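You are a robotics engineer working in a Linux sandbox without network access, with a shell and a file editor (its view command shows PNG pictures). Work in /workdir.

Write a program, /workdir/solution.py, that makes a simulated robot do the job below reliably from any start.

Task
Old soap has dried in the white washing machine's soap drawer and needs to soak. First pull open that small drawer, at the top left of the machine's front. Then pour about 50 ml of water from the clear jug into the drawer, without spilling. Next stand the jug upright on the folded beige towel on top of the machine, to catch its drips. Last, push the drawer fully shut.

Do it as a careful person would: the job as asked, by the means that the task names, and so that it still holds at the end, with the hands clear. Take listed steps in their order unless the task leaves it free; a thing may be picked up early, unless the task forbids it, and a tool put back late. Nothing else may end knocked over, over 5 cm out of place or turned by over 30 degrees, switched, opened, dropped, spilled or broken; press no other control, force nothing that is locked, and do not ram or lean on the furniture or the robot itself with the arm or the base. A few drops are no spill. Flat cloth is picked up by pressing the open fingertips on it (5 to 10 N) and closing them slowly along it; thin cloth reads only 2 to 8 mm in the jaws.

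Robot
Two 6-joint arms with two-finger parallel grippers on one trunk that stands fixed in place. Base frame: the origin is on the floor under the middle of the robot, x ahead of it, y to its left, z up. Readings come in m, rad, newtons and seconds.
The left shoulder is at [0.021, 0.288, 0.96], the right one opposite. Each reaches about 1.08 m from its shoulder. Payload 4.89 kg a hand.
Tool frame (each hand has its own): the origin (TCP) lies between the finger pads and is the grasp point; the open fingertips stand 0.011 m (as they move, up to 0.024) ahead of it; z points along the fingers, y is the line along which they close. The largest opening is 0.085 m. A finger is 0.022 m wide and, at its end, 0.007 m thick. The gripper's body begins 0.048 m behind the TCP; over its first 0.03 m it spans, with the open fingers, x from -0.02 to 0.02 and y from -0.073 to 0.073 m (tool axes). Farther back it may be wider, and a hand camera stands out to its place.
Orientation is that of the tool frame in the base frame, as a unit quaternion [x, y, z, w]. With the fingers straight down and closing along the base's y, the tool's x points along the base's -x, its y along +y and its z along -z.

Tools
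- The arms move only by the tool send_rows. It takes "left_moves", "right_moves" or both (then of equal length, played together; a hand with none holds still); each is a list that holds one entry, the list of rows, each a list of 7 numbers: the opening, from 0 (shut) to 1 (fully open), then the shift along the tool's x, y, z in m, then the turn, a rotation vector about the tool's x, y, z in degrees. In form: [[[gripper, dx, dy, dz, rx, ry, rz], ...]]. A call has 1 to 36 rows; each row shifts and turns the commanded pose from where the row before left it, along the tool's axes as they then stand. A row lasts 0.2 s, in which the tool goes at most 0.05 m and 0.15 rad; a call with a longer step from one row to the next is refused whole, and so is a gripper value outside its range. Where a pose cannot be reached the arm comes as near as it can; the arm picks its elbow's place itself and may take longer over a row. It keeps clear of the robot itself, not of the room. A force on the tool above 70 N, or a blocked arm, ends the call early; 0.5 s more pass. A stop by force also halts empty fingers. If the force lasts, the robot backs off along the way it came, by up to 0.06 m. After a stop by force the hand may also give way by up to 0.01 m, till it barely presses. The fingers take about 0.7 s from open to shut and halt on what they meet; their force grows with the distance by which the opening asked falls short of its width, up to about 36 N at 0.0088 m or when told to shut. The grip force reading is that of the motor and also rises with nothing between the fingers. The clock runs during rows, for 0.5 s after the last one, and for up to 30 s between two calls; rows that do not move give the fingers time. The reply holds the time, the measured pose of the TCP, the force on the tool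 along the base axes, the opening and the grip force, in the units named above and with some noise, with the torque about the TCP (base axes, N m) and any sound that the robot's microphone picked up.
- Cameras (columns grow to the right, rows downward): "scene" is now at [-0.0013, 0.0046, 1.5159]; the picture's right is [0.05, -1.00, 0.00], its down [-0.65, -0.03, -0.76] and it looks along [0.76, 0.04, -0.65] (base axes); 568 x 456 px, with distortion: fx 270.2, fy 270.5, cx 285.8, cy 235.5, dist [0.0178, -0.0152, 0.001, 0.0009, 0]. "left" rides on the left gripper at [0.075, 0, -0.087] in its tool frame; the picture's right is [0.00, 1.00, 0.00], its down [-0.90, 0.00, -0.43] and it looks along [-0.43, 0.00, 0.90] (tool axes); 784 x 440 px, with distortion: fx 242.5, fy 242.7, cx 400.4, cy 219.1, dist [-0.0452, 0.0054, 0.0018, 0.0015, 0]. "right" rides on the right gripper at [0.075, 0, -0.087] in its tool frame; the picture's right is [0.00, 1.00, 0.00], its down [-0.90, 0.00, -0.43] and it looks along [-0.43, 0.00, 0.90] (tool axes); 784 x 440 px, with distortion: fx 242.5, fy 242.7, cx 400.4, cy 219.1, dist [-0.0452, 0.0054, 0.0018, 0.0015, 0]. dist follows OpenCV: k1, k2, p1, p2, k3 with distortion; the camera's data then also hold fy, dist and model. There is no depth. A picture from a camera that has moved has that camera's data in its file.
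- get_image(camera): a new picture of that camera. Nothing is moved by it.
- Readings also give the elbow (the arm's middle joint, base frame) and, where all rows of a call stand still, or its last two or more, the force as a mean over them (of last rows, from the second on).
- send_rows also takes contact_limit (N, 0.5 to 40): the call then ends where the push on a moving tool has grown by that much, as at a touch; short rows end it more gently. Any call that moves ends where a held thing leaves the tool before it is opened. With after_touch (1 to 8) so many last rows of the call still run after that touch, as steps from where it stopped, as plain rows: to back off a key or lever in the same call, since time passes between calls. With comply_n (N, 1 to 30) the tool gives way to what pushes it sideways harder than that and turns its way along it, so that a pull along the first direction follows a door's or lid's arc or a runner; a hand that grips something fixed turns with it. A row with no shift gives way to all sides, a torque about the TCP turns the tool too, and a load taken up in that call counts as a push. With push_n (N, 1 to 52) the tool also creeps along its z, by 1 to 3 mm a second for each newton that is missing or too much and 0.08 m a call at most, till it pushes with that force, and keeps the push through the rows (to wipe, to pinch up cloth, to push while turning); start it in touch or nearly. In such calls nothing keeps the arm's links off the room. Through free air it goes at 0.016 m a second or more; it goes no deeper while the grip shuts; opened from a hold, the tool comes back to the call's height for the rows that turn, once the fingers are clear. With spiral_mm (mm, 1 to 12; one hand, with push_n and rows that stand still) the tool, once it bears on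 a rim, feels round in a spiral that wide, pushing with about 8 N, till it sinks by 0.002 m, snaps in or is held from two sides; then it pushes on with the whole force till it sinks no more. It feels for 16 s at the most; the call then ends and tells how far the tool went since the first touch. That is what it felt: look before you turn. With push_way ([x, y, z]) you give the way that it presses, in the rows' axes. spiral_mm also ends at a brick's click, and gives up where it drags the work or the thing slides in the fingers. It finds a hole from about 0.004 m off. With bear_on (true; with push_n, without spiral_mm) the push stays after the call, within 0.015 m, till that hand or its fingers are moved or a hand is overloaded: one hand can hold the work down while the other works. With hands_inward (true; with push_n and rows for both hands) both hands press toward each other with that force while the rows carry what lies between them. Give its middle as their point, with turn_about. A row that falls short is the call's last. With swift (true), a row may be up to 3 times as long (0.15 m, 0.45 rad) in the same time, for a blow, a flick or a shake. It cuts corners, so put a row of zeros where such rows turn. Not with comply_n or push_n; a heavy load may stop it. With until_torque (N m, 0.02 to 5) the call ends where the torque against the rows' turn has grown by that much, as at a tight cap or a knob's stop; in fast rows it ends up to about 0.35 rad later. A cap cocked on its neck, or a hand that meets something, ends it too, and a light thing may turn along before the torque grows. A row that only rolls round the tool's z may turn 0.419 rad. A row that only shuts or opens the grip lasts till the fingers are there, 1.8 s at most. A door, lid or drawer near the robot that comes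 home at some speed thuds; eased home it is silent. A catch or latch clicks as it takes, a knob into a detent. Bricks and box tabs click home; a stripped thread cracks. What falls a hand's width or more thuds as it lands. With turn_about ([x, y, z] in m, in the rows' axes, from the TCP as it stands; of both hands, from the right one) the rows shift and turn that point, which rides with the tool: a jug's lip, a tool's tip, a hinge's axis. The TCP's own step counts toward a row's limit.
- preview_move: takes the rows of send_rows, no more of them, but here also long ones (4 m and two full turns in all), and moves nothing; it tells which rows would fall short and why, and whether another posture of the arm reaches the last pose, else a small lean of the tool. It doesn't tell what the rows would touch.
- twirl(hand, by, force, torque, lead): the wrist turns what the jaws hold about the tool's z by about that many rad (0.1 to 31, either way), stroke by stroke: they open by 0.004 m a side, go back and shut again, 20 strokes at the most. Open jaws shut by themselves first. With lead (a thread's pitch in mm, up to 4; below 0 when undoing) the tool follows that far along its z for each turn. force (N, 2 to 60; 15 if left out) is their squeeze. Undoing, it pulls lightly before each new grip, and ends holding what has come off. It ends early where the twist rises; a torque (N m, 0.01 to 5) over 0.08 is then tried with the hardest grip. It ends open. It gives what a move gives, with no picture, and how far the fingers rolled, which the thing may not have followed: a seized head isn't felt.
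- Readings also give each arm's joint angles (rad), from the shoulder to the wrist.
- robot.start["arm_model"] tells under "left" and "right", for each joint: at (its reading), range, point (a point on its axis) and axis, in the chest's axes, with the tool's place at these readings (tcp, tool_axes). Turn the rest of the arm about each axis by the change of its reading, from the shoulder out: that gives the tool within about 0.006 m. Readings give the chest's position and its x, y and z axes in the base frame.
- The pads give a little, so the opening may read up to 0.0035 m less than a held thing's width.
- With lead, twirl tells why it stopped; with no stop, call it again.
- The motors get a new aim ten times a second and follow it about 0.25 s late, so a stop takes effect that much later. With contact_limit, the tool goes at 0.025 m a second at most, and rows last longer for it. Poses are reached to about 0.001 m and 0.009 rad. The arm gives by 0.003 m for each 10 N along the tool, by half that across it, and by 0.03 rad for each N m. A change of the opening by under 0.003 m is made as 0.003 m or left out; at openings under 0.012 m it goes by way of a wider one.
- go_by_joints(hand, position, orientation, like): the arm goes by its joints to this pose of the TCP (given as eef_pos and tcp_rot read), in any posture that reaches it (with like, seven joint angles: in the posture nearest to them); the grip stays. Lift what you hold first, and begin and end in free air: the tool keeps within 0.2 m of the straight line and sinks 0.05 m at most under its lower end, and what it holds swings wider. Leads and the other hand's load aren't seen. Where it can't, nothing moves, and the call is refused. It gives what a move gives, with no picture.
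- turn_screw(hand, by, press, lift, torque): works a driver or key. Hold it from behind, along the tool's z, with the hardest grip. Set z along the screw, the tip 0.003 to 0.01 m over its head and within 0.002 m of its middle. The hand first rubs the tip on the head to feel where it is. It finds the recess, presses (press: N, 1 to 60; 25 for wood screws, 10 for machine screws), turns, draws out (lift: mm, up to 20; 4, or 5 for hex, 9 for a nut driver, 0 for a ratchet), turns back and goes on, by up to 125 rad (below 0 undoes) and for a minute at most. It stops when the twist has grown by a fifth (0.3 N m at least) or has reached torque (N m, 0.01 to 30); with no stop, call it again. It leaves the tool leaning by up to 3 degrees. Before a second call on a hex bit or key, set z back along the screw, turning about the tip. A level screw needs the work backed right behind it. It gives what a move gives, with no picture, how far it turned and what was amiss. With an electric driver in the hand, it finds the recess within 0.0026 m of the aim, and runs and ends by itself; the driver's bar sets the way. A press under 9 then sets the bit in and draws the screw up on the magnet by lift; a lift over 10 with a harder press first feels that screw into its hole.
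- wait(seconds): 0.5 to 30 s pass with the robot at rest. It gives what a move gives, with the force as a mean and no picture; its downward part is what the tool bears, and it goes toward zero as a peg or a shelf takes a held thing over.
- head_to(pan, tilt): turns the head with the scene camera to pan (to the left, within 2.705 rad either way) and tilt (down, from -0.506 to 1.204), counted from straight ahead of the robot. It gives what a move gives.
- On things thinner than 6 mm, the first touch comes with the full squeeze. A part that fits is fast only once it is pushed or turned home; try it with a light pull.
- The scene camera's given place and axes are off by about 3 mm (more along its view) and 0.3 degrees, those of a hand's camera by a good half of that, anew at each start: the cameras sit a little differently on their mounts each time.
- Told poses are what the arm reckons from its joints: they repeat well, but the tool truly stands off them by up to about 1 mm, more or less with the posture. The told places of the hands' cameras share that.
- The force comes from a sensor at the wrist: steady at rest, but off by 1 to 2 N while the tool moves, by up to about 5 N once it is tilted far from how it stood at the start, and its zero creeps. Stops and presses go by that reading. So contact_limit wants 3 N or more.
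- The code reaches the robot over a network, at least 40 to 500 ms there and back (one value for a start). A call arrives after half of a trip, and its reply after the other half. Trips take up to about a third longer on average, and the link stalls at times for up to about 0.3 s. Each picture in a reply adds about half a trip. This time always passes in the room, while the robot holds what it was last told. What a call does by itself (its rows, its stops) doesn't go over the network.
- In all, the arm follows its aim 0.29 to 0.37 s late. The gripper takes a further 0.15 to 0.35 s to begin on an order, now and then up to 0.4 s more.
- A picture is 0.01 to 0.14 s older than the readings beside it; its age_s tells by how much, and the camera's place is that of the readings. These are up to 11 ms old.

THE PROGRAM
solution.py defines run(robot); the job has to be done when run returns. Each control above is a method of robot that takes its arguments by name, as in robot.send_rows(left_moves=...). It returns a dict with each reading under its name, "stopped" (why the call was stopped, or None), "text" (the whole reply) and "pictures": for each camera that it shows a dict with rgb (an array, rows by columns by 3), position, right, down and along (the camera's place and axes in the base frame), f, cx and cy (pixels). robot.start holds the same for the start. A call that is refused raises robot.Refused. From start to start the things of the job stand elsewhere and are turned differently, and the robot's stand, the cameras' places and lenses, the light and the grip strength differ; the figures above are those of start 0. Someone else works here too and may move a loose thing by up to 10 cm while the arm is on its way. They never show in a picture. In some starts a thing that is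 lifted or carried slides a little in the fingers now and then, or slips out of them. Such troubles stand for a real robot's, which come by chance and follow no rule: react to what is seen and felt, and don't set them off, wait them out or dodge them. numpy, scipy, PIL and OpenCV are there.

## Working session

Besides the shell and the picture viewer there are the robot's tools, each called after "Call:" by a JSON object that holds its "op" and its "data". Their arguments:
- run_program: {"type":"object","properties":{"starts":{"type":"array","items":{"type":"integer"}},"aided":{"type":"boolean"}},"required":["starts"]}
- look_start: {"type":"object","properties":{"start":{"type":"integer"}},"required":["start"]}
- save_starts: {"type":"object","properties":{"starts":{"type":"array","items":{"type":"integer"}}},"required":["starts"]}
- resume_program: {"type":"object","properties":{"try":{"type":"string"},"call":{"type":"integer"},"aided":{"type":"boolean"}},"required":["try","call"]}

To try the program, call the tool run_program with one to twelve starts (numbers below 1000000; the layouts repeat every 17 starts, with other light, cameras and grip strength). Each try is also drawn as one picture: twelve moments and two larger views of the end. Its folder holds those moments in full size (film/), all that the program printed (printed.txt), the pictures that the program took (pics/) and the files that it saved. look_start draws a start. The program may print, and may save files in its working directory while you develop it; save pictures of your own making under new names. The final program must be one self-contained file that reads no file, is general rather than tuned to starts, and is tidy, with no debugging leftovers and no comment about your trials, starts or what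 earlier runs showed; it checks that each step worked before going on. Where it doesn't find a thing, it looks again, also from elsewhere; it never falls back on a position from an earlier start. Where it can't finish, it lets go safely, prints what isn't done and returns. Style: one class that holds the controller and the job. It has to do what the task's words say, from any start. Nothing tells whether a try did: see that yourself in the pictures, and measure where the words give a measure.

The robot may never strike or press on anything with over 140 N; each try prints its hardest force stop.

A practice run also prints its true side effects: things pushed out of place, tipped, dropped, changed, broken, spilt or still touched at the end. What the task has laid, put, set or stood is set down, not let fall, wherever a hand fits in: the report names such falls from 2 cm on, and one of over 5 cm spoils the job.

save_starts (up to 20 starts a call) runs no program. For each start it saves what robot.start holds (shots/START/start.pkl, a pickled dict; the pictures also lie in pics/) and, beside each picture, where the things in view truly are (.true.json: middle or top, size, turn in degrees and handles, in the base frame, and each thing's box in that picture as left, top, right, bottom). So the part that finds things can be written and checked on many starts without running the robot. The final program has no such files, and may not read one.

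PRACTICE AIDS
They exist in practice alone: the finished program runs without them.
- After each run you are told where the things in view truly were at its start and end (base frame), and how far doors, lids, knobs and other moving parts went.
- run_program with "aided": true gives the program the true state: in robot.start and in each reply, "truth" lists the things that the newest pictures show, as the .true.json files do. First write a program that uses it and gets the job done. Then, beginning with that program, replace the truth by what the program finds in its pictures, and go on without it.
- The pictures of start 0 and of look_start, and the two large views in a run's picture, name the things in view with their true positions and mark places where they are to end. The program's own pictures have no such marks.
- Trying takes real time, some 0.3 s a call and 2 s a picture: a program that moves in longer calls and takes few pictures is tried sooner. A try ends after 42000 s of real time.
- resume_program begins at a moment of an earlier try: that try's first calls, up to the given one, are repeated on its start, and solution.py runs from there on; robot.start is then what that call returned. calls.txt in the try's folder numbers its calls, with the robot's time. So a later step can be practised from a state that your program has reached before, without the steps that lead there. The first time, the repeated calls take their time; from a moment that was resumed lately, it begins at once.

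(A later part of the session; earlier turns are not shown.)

View /workdir/pics/m0.png

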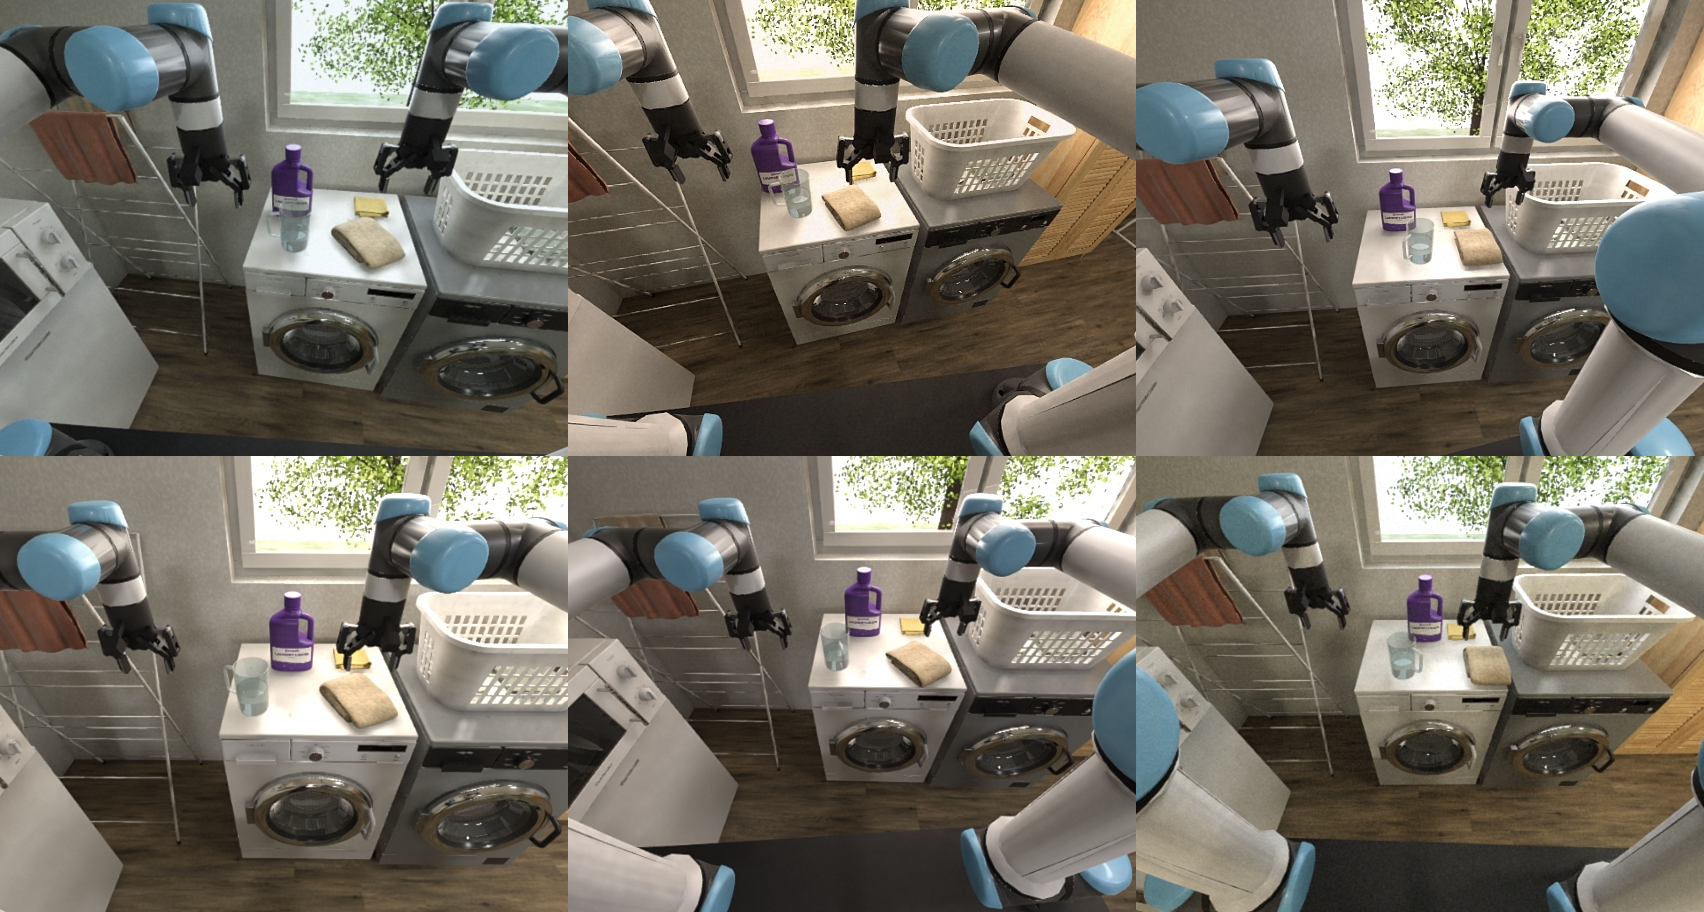

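View /workdir/pics/m1.png

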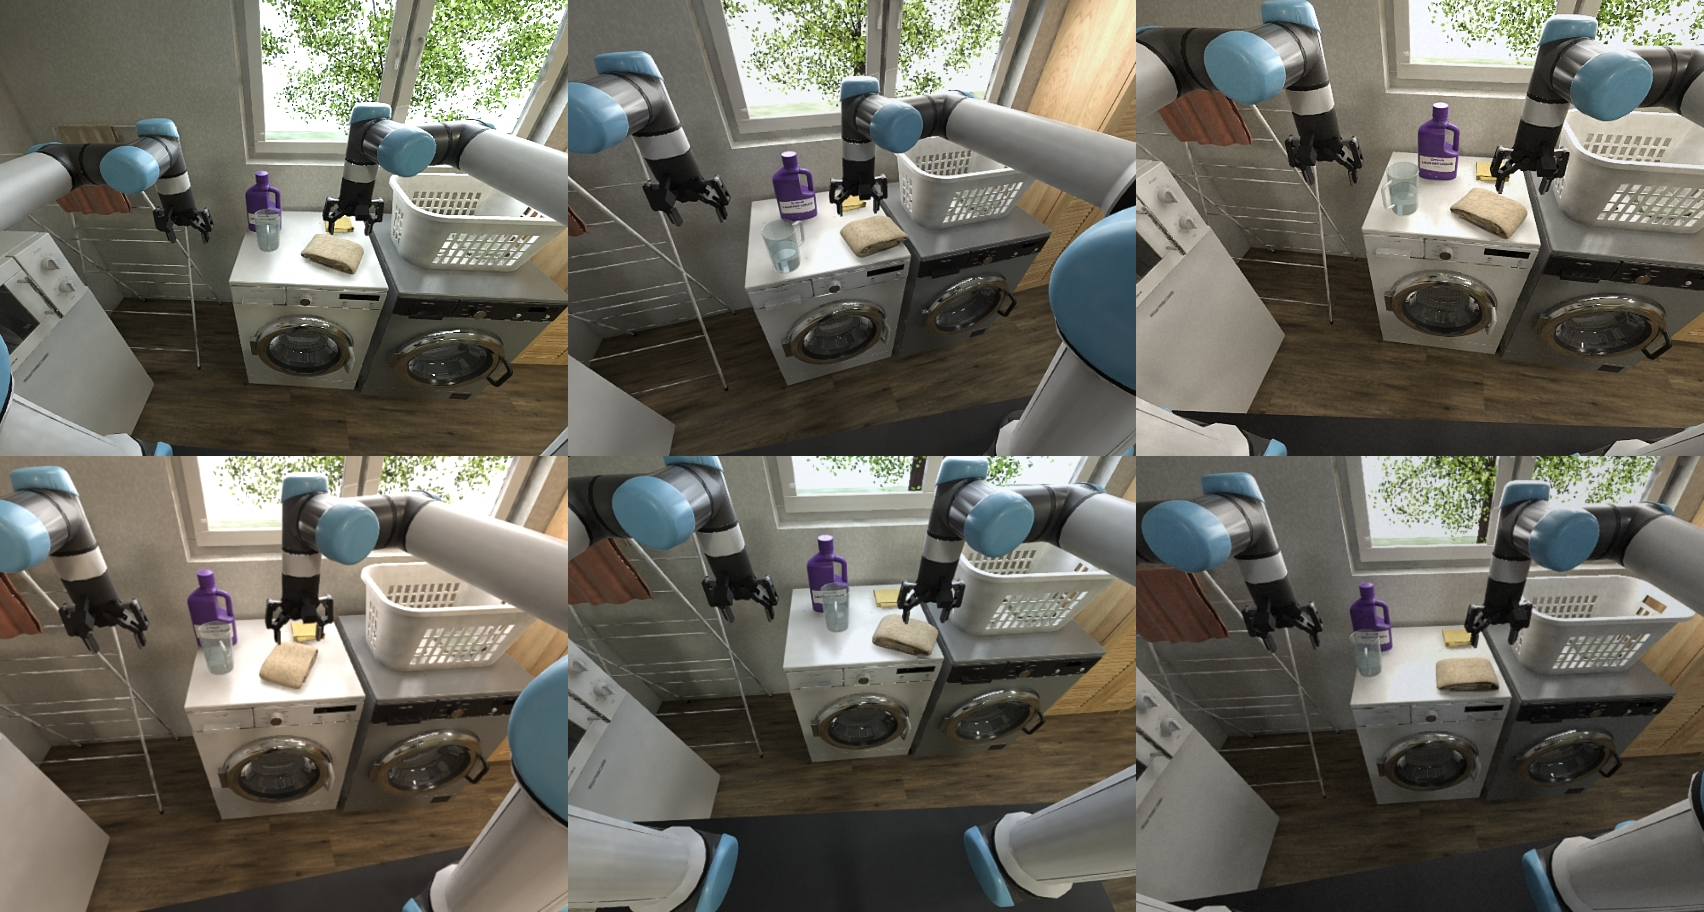

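View /workdir/pics/m2.png

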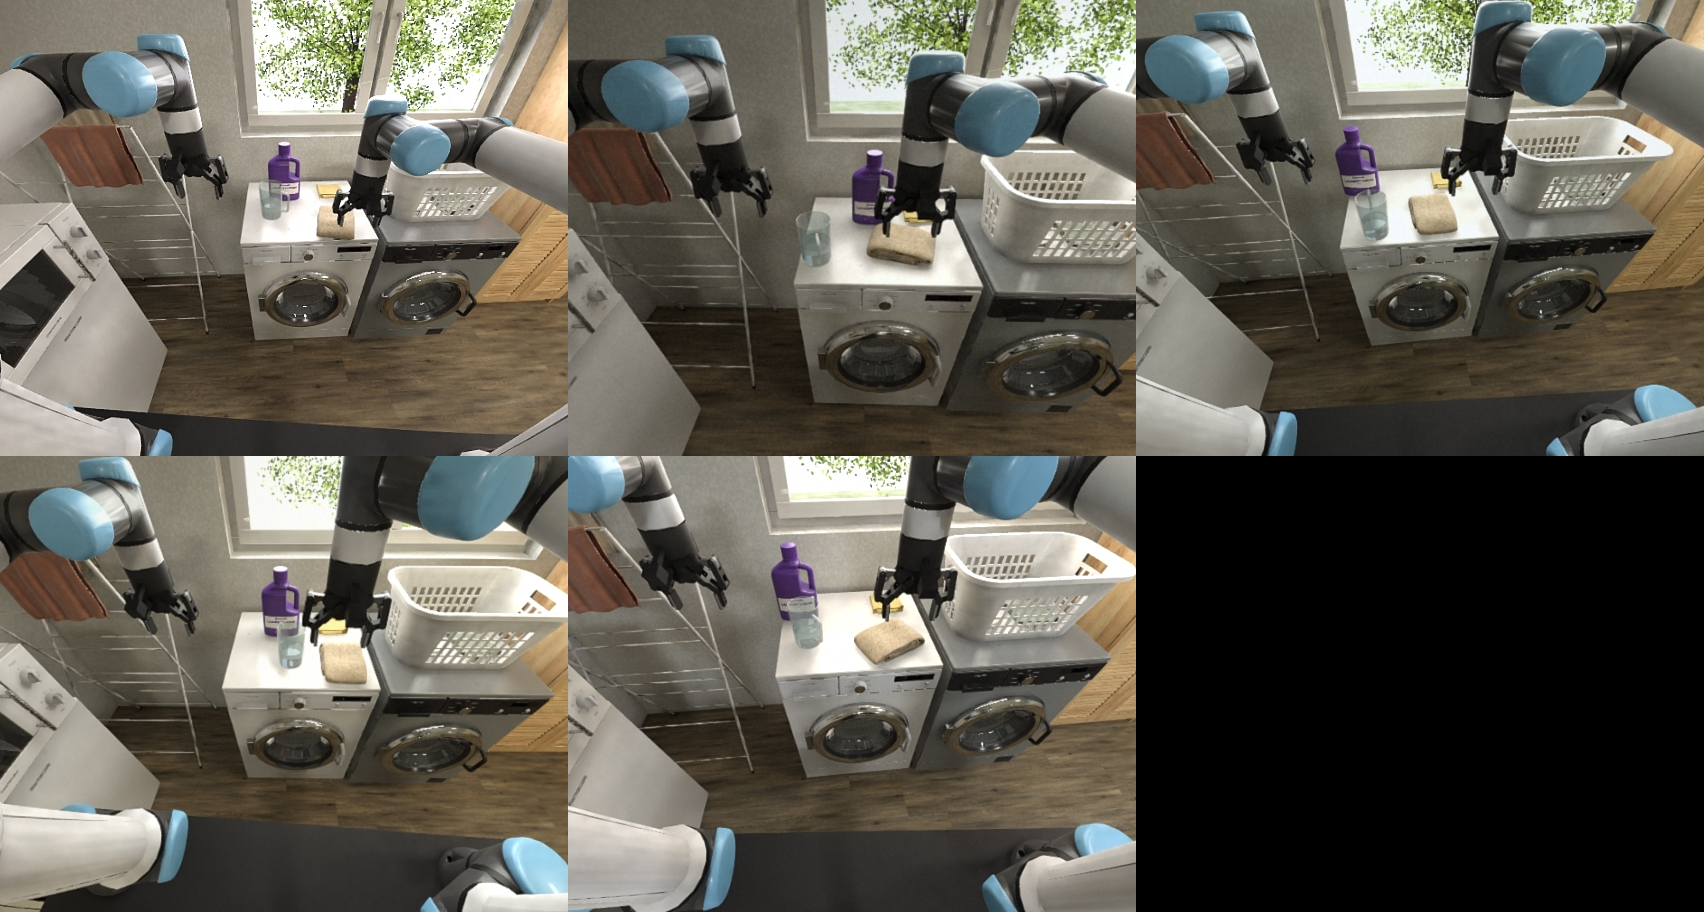

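```bash
mkdir -p /workdir/dev; cd /workdir; cat > dev/base.py <<'EOF'
import numpy as np, cv2, pickle, time
from scipy.spatial.transform import Rotation as Rot
np.set_printoptions(precision=4, suppress=True, linewidth=200)
UP=np.array([0,0,1.])
def unit(v):
    v=np.asarray(v,float); return v/np.linalg.norm(v)
def frame(z,x):
    z=unit(z); x=unit(np.asarray(x,float)-z*np.dot(x,z)); return np.column_stack([x,np.cross(z,x),z])
class Dev:
    def __init__(s,robot):
        s.r=robot; s.last=robot.start; s.n=0
        s.cmd={h:s.pose(h) for h in('left','right')}
        s.grip={h:min(1,robot.start[h+'_width']/0.085) for h in('left','right')}
        s.T={}
        s.note(robot.start)
    def note(s,rep):
        for t in rep.get('truth',[]) if isinstance(rep.get('truth',[]),list) else rep['truth']['things']: s.T[t['name']]=t
    def pose(s,h):
        return np.array(s.last[h+'_eef_pos']),Rot.from_quat(s.last[h+'_tcp_rot']).as_matrix()
    def rows(s,h,p,R,g,v=0.045,w=0.14,n=1):
        p0,R0=s.cmd[h]
        rv=Rot.from_matrix(R0.T@R).as_rotvec()
        n=max(n,int(np.ceil(max(np.linalg.norm(p-p0)/v,np.linalg.norm(rv)/w))))
        out=[];Rc=R0
        for i in range(n):
            out.append([float(g)]+[float(a) for a in Rc.T@(p-p0)/n]+[float(a) for a in np.degrees(rv/n)])
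            Rc=Rc@Rot.from_rotvec(rv/n).as_matrix()
        return out
    def move(s,h,p,R=None,g=None,v=0.045,w=0.14,n=1,**kw):
        p=np.array(p,float)
        R=s.cmd[h][1] if R is None else R
        if g is not None: s.grip[h]=g
        rows=s.rows(h,p,R,s.grip[h],v,w,n)
        for i in range(0,len(rows),36):
            s.last=s.r.send_rows(**{h+'_moves':[rows[i:i+36]]},**kw); s.note(s.last)
            if s.last['stopped']: break
        q,Q=s.pose(h)
        err=np.linalg.norm(q-p); ang=Rot.from_matrix(Q.T@R).magnitude()
        print(h,'t',s.last['time'],'at',q,'err %.4f %.3f'%(err,ang),'F',s.last[h+'_contact_force'],'M',s.last[h+'_moment'],'w',s.last[h+'_width'],s.last[h+'_grasp_force'],'q',s.last[h+'_joint angles'],s.last['stopped'],list(s.last.get('pictures',{})))
        s.cmd[h]=(q,Q) if (s.last['stopped'] or err>0.01 or ang>0.05) else (p,R)
        return s.last
    def shot(s,c,name=None):
        rep=s.r.get_image(camera=c); s.note(rep)
        s.n+=1
        pickle.dump({'pic':rep['pictures'][c],'truth':rep.get('truth'),'last':{k:v for k,v in s.last.items() if k!='pictures'}},open('shot_%s.pkl'%(name or s.n),'wb'))
        return rep
    def look(s,h,eye,at,up,name=None,g=None):
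        CAM=frame([-0.43,0,0.903],[0.903,0,0.43])
        C=frame(np.array(at)-eye,up)
        R=C@CAM.T
        s.move(h,np.array(eye)-R@np.array([0.075,0,-0.087]),R,g=g)
        return s.shot(h,name)
EOF
cat > dev/e1.py <<'EOF'
def run(robot):
    d=Dev(robot)
    print(robot.start.keys(), robot.start['truth'])
    dr=d.T['washing machine soap drawer']; H=np.array(dr['handles'][0]); ax=unit(dr['axis']); lf=np.cross(ax,UP)
    J=np.array(d.T['water jug']['centre'])
    rep=d.look('left',J+ax*0.22+UP*0.2,J,UP+ax,'j1')
    print(rep['text'],rep.keys()); print(d.last['text'])
    d.look('left',J+ax*0.25+UP*0.05,J-UP*0.03,UP+ax,'j2')
    d.look('left',H+ax*0.2+UP*0.15,H,UP+ax,'d1')
    d.look('left',H+ax*0.17+UP*0.03,H,UP+ax,'d2')
    d.look('left',H+ax*0.2-UP*0.03,H-UP*0.03,UP+ax,'d3')
    d.look('left',J+ax*0.25+UP*0.25,J,UP+ax,'j3')
    d.look('left',J+ax*0.05+UP*0.27,J,ax,'j4')
EOF
cat dev/base.py dev/e1.py > solution.py
```

```text
(no output)
```

Call:
{"op": "run_program", "data": {"starts": [0], "aided": true}}

```text
start 0: the program ran to its end; ended at 14 s after 14 calls; force stops 0; side effects: none; picture: runs/002_start0/film.png
truly, at the start (base frame, m): washing machine soap drawer middle [0.687, 0.063, 0.77], slid to 0.0 (shut 0.0, open 0.2); water jug middle [0.739, 0.032, 0.93], turned -85.0 degrees; folded hand towel middle [0.75, -0.25, 0.878], turned -150.0 degrees
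truly, at the end (base frame, m): washing machine soap drawer middle [0.687, 0.063, 0.77], slid to 0.0 (shut 0.0, open 0.2); water jug middle [0.739, 0.032, 0.93], turned -85.0 degrees; folded hand towel middle [0.75, -0.25, 0.878], turned -150.0 degrees; washing machine program dial middle [0.58, -0.109, 0.776], turned to -0.0 degrees (shut 0.0, open 315.0); washing machine power button middle [0.575, -0.265, 0.76], slid to -0.0 (shut 0.0, open 0.002); laundry detergent middle [0.942, 0.026, 0.991], turned -95.0 degrees
truly, parts that move: washing machine soap drawer slides from 0 (shut) to 200 (open) mm: 0 at the start, 0 to 0 on the way, 0 at the end; washing machine program dial turns from 0 (shut) to 315 (open) degrees: -0 at the start, -0 to -0 on the way, -0 at the end; washing machine power button slides from 0 (shut) to 2 (open) mm: -0 at the start, -0 to -0 on the way, -0 at the end; washing machine start button slides from 0 (shut) to 2 (open) mm: -0 at the start, -0 to -0 on the way, -0 at the end
.0], 'now': 0.0, 'shut_open': [0.0, 0.2]}, {'name': 'water jug', 'centre': [0.739, 0.032, 0.93], 'size': [0.155, 0.107, 0.16], 'yaw': -85.0, 'tilt': 0, 'foot_top_z': [0.85, 1.01]}, {'name': 'folded hand towel', 'centre': [0.75, -0.25, 0.878], 'size': [0.238, 0.176, 0.055], 'yaw': -150.0, 'tilt': 0, 'foot_top_z': [0.85, 0.905]}]
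left t 5.0 at [0.5701 0.055  1.0488] err 0.0218 0.261 F [1.0, 3.2, -1.6] M [-0.19, -0.2, -0.41] w 0.0852 0.1 q [0.503, 0.368, 0.0, 2.19, 3.807, 1.82, 3.06] None []
taken dict_keys(['stopped', 'text', 'taken', 'truth', 'pictures'])
time: 5.0
left_eef_pos: [0.5701, 0.055, 1.0488]
left_tcp_rot: [0.793, -0.162, 0.587, 0.022]
left_contact_force: [1.0, 3.2, -1.6]
left_moment: [-0.19, -0.2, -0.41]
left_width: 0.0852
left_grasp_force: 0.1
left_joint angles: [0.503, 0.368, 0.0, 2.19, 3.807, 1.82, 3.06]
left_elbow: [0.1911, 0.34, 1.356]
left hand out of reach, approached as far as the arm can: row 21 (row 21: joint 6 at its end (1 is at the shoulder); short by 0.01 m and 0.122 rad)
right_eef_pos: [0.5131, -0.2261, 1.2256]
right_tcp_rot: [0.0, 1.0, 0.0, 0.0]
right_contact_force: [0.0, 0.0, 0.1]
right_moment: [0.0, 0.01, 0.01]
right_width: 0.0852
right_grasp_force: 0.0
right_joint angles: [0.129, -0.021, 0.0, 1.379, 1.358, 1.571, 0.129]
right_elbow: [0.0501, -0.4141, 1.385]
left joints allow a turn about the tool's z of: [6.109, 0.0]
chest position: [0.0, 0.0001, 0.96]
chest axes: [[1.0, 0.0, 0.0], [0.0, 1.0, 0.0], [0.0, 0.0, 1.0]]
head pan, tilt: [0.054, 0.703]
left t 6.9 at [0.5864 0.0439 0.9173] err 0.0007 0.004 F [0.0, 3.8, -0.5] M [0.06, -0.08, -0.46] w 0.0852 0.0 q [0.597, 1.058, 0.0, 1.869, 4.657, 2.082, 3.063] None []
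left t 8.3 at [0.5532 0.0541 0.8906] err 0.1318 0.279 F [0.4, 3.7, -1.6] M [0.05, -0.24, -0.45] w 0.0852 0.1 q [0.627, 1.077, 0.0, 1.955, 4.691, 2.121, 3.06] None []
left t 9.6 at [0.5484 0.0571 0.8675] err 0.1413 0.173 F [-0.3, 3.7, -1.1] M [0.05, -0.18, -0.45] w 0.0852 0.0 q [0.627, 1.147, 0.0, 1.923, 4.758, 2.121, 3.049] None []
left t 10.8 at [0.5486 0.0571 0.8654] err 0.1849 0.347 F [0.6, 3.6, -1.3] M [0.04, -0.22, -0.45] w 0.0852 0.0 q [0.627, 1.152, 0.0, 1.92, 4.761, 2.121, 3.049] None []
left t 12.1 at [0.5477 0.056  0.8706] err 0.2624 3.044 F [0.2, 3.7, -1.3] M [0.04, -0.2, -0.46] w 0.0852 0.0 q [0.648, 1.154, 0.0, 1.89, 4.761, 2.18, 3.058] None []
left t 13.3 at [0.5513 0.0545 0.8756] err 0.2908 3.048 F [-0.7, 4.1, -1.1] M [0.07, -0.16, -0.51] w 0.0852 0.1 q [0.672, 1.152, 0.0, 1.845, 4.739, 2.26, 3.061] None []
```

```bash
cd /workdir; ls -R runs/002_start0 | head -60; cat runs/002_start0/calls.txt; head -c 1500 runs/002_start0/printed.txt
```

```text
runs/002_start0:
calls.txt
film
film.png
pics
printed.txt
shot_d1.pkl
shot_d2.pkl
shot_d3.pkl
shot_j1.pkl
shot_j2.pkl
shot_j3.pkl
shot_j4.pkl
solution.py

runs/002_start0/film:
00_0s.png
01_0s.png
02_5s.png
03_5s.png
04_5s.png
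05_5s.png
06_11s.png
07_11s.png
08_11s.png
09_11s.png
10_14s.png
11_14s.png

runs/002_start0/pics:
000_left.json
000_left.png
000_right.json
000_right.png
000_scene.json
000_scene.png
003_left.json
003_left.png
005_left.json
005_left.png
007_left.json
007_left.png
009_left.json
009_left.png
012_left.json
012_left.png
014_left.json
014_left.png
016_left.json
016_left.png
1 5.0 s send_rows
2 5.2 s get_image
3 6.9 s send_rows
4 7.0 s get_image
5 8.3 s send_rows
6 8.5 s get_image
7 9.6 s send_rows
8 9.7 s get_image
9 10.8 s send_rows
10 11.0 s get_image
11 12.1 s send_rows
12 12.2 s get_image
13 13.3 s send_rows
14 13.5 s get_image
dict_keys(['stopped', 'text', 'time', 'left_eef_pos', 'left_tcp_rot', 'left_contact_force', 'left_moment', 'left_width', 'left_grasp_force', 'left_joint angles', 'left_elbow', 'right_eef_pos', 'right_tcp_rot', 'right_contact_force', 'right_moment', 'right_width', 'right_grasp_force', 'right_joint angles', 'right_elbow', 'chest position', 'chest axes', 'head pan, tilt', 'truth', 'pictures', 'arm_model']) [{'name': 'washing machine soap drawer', 'centre': [0.687, 0.063, 0.77], 'handles': [[0.583, 0.076, 0.751]], 'moves': 'slides', 'axis': [-1.0, 0.08, 0.0], 'now': 0.0, 'shut_open': [0.0, 0.2]}, {'name': 'water jug', 'centre': [0.739, 0.032, 0.93], 'size': [0.155, 0.107, 0.16], 'yaw': -85.0, 'tilt': 0, 'foot_top_z': [0.85, 1.01]}, {'name': 'folded hand towel', 'centre': [0.75, -0.25, 0.878], 'size': [0.238, 0.176, 0.055], 'yaw': -150.0, 'tilt': 0, 'foot_top_z': [0.85, 0.905]}]
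left t 5.0 at [0.5701 0.055  1.0488] err 0.0218 0.261 F [1.0, 3.2, -1.6] M [-0.19, -0.2, -0.41] w 0.0852 0.1 q [0.503, 0.368, 0.0, 2.19, 3.807, 1.82, 3.06] None []
taken dict_keys(['stopped', 'text', 'taken', 'truth', 'pictures'])
time: 5.0
left_eef_pos: [0.5701, 0.055, 1.0488]
left_tcp_rot: [0.793, -0.162, 0.587, 0.022]
left_contact_force: [1.0, 3.2, -1.6]
left_moment: [-0.19, -0.2, -0.41]
left_width: 0.0852
left_grasp_force: 0.1
left_joint angles: [0.503, 0.368, 0.0, 2.19, 3.807, 1.82, 3.06]
left_elbow: [0.1911, 0.34, 1.356]
left hand out of reach, approached as far as the arm can: row 21 (row 21: joint 
```

View /workdir/runs/002_start0/film.png

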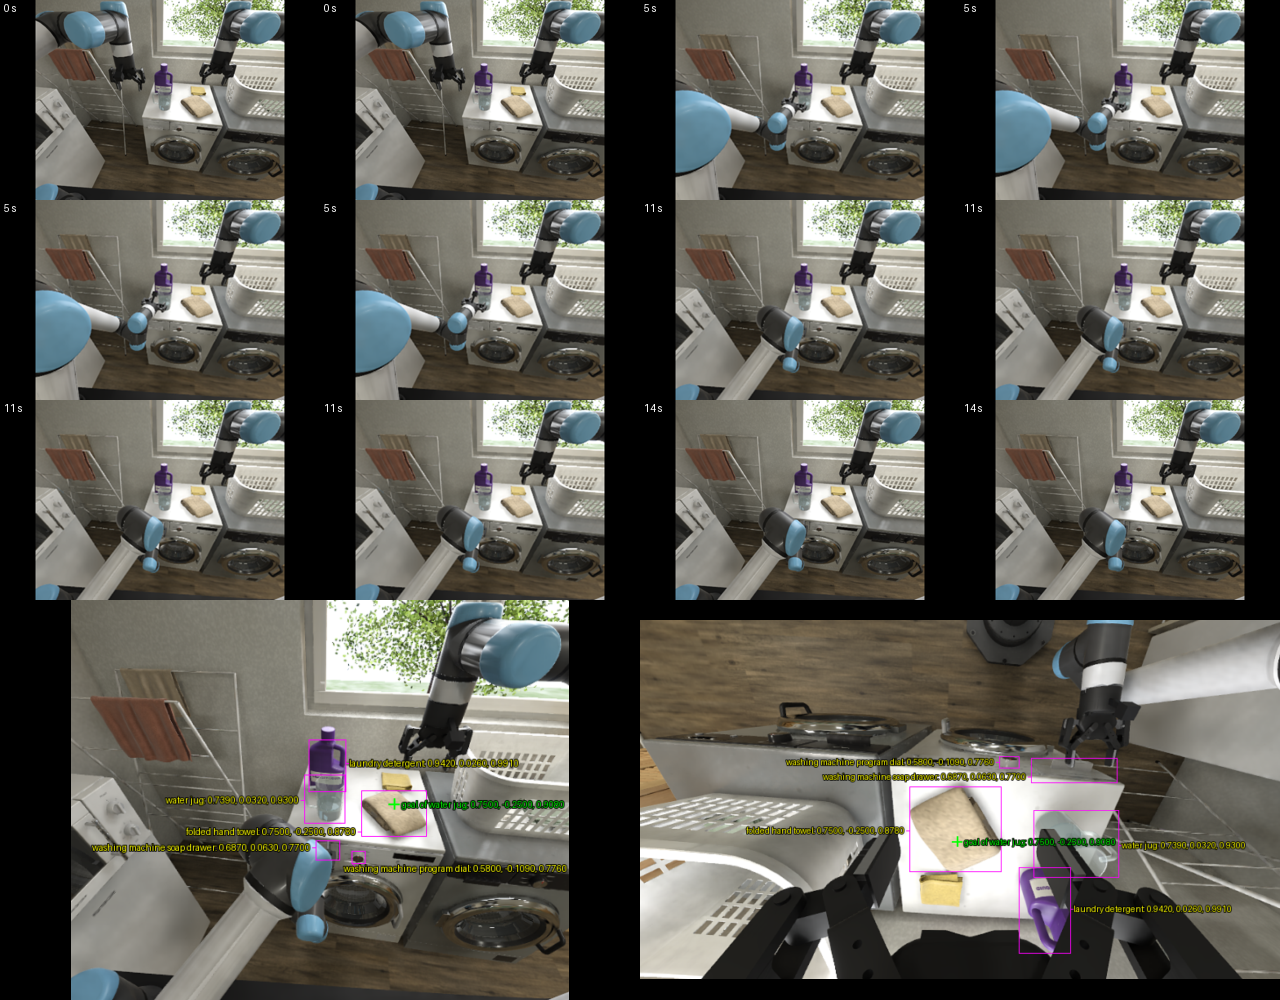

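```bash
cd /workdir; cat > dev/mont.py <<'EOF'
import sys,cv2,numpy as np
out=sys.argv[1]; cols=int(sys.argv[2]); fs=sys.argv[3:]
ims=[]
for f in fs:
    im=cv2.imread(f); 
    c=np.zeros((456,784,3),np.uint8); s=min(784/im.shape[1],456/im.shape[0],1); im=cv2.resize(im,None,fx=s,fy=s); c[:im.shape[0],:im.shape[1]]=im
    cv2.putText(c,f[-28:],(5,15),0,0.5,(0,255,255),1); ims.append(c)
while len(ims)%cols: ims.append(np.zeros_like(ims[0]))
cv2.imwrite(out,np.vstack([np.hstack(ims[i:i+cols]) for i in range(0,len(ims),cols)]))
EOF
python3 dev/mont.py pics/a.png 2 runs/002_start0/pics/{003,005,007,009}_left.png
```

```text
(no output)
```

View /workdir/pics/a.png

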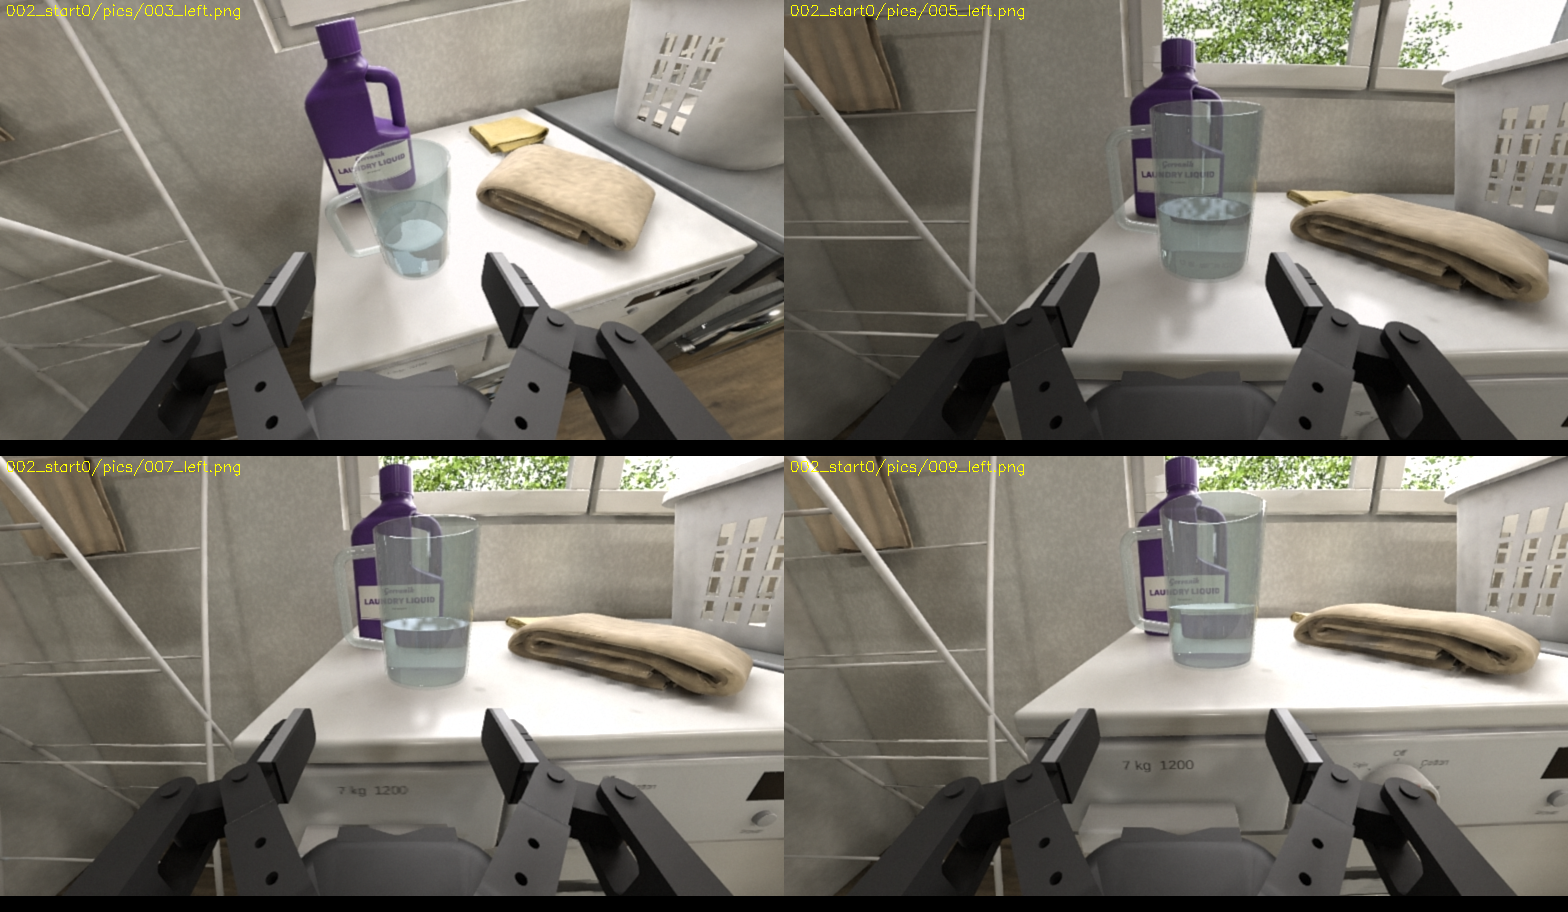

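```bash
cd /workdir; cat > dev/k0.py <<'EOF'
import pickle,numpy as np
from scipy.spatial.transform import Rotation as Rot
np.set_printoptions(precision=4,suppress=True)
for s in (0,5):
  d=pickle.load(open(f'shots/{s}/start.pkl','rb'))
  for h in('left','right'):
    m=d['arm_model'][h]; idx=[0,1,3,4,5,6]
    P=np.array(m['point'])[idx];A=np.array(m['axis'])[idx];at=np.array(m['at'])[idx]
    t=np.array(m['tcp']);R=np.array(m['tool_axes']).T
    for i in range(6):
        Q=Rot.from_rotvec(-at[i]*A[i]/np.linalg.norm(A[i])).as_matrix()
        for j in range(i+1,6):
            P[j]=P[i]+Q@(P[j]-P[i]);A[j]=Q@A[j]
        t=P[i]+Q@(t-P[i]);R=Q@R
    print(h);print(np.c_[P,A]);print(t);print(R)
EOF
python3 dev/k0.py
```

```text
left
[[ 0.06    0.42    0.      0.      0.     -1.    ]
 [ 0.06    0.282   0.      0.      1.      0.    ]
 [ 0.06    0.413   0.425   0.      1.      0.    ]
 [ 0.06    0.413   0.817  -0.     -1.     -0.    ]
 [ 0.0599  0.286   0.817   1.     -0.      0.    ]
 [ 0.1599  0.1861  0.817   0.      1.      0.    ]]
[0.1599 0.044  0.817 ]
[[-1. -0. -0.]
 [ 0.  0. -1.]
 [ 0. -1. -0.]]
right
[[ 0.06   -0.42    0.      0.      0.      1.    ]
 [ 0.0601 -0.282   0.      0.      1.      0.    ]
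 [ 0.06   -0.413   0.425   0.      1.     -0.    ]
 [ 0.06   -0.413   0.817  -0.     -1.     -0.    ]
 [ 0.06   -0.286   0.817  -1.      0.     -0.    ]
 [ 0.1599 -0.186   0.8171  0.      1.      0.    ]]
[ 0.1599 -0.0439  0.817 ]
[[-1.      0.0001  0.    ]
 [ 0.     -0.      1.    ]
 [ 0.0001  1.      0.    ]]
left
[[ 0.06    0.42    0.      0.      0.     -1.    ]
 [ 0.06    0.282   0.      0.      1.      0.    ]
 [ 0.06    0.413   0.425   0.      1.     -0.    ]
 [ 0.06    0.413   0.8169 -0.     -1.      0.    ]
 [ 0.06    0.286   0.8169  1.     -0.      0.0001]
 [ 0.1599  0.186   0.8169 -0.      1.      0.0001]]
[0.16   0.0439 0.8169]
[[-1.      0.0001  0.    ]
 [-0.      0.0001 -1.    ]
 [-0.0001 -1.     -0.0001]]
right
[[ 0.06   -0.42    0.      0.      0.      1.    ]
 [ 0.06   -0.282   0.      0.      1.      0.    ]
 [ 0.06   -0.413   0.425   0.      1.     -0.    ]
 [ 0.06   -0.413   0.817  -0.     -1.     -0.    ]
 [ 0.06   -0.286   0.817  -1.      0.      0.    ]
 [ 0.16   -0.186   0.817   0.      1.     -0.0001]]
[ 0.16   -0.0439  0.817 ]
[[-1.     -0.0001  0.    ]
 [ 0.      0.0001  1.    ]
 [-0.0001  1.     -0.0001]]
```

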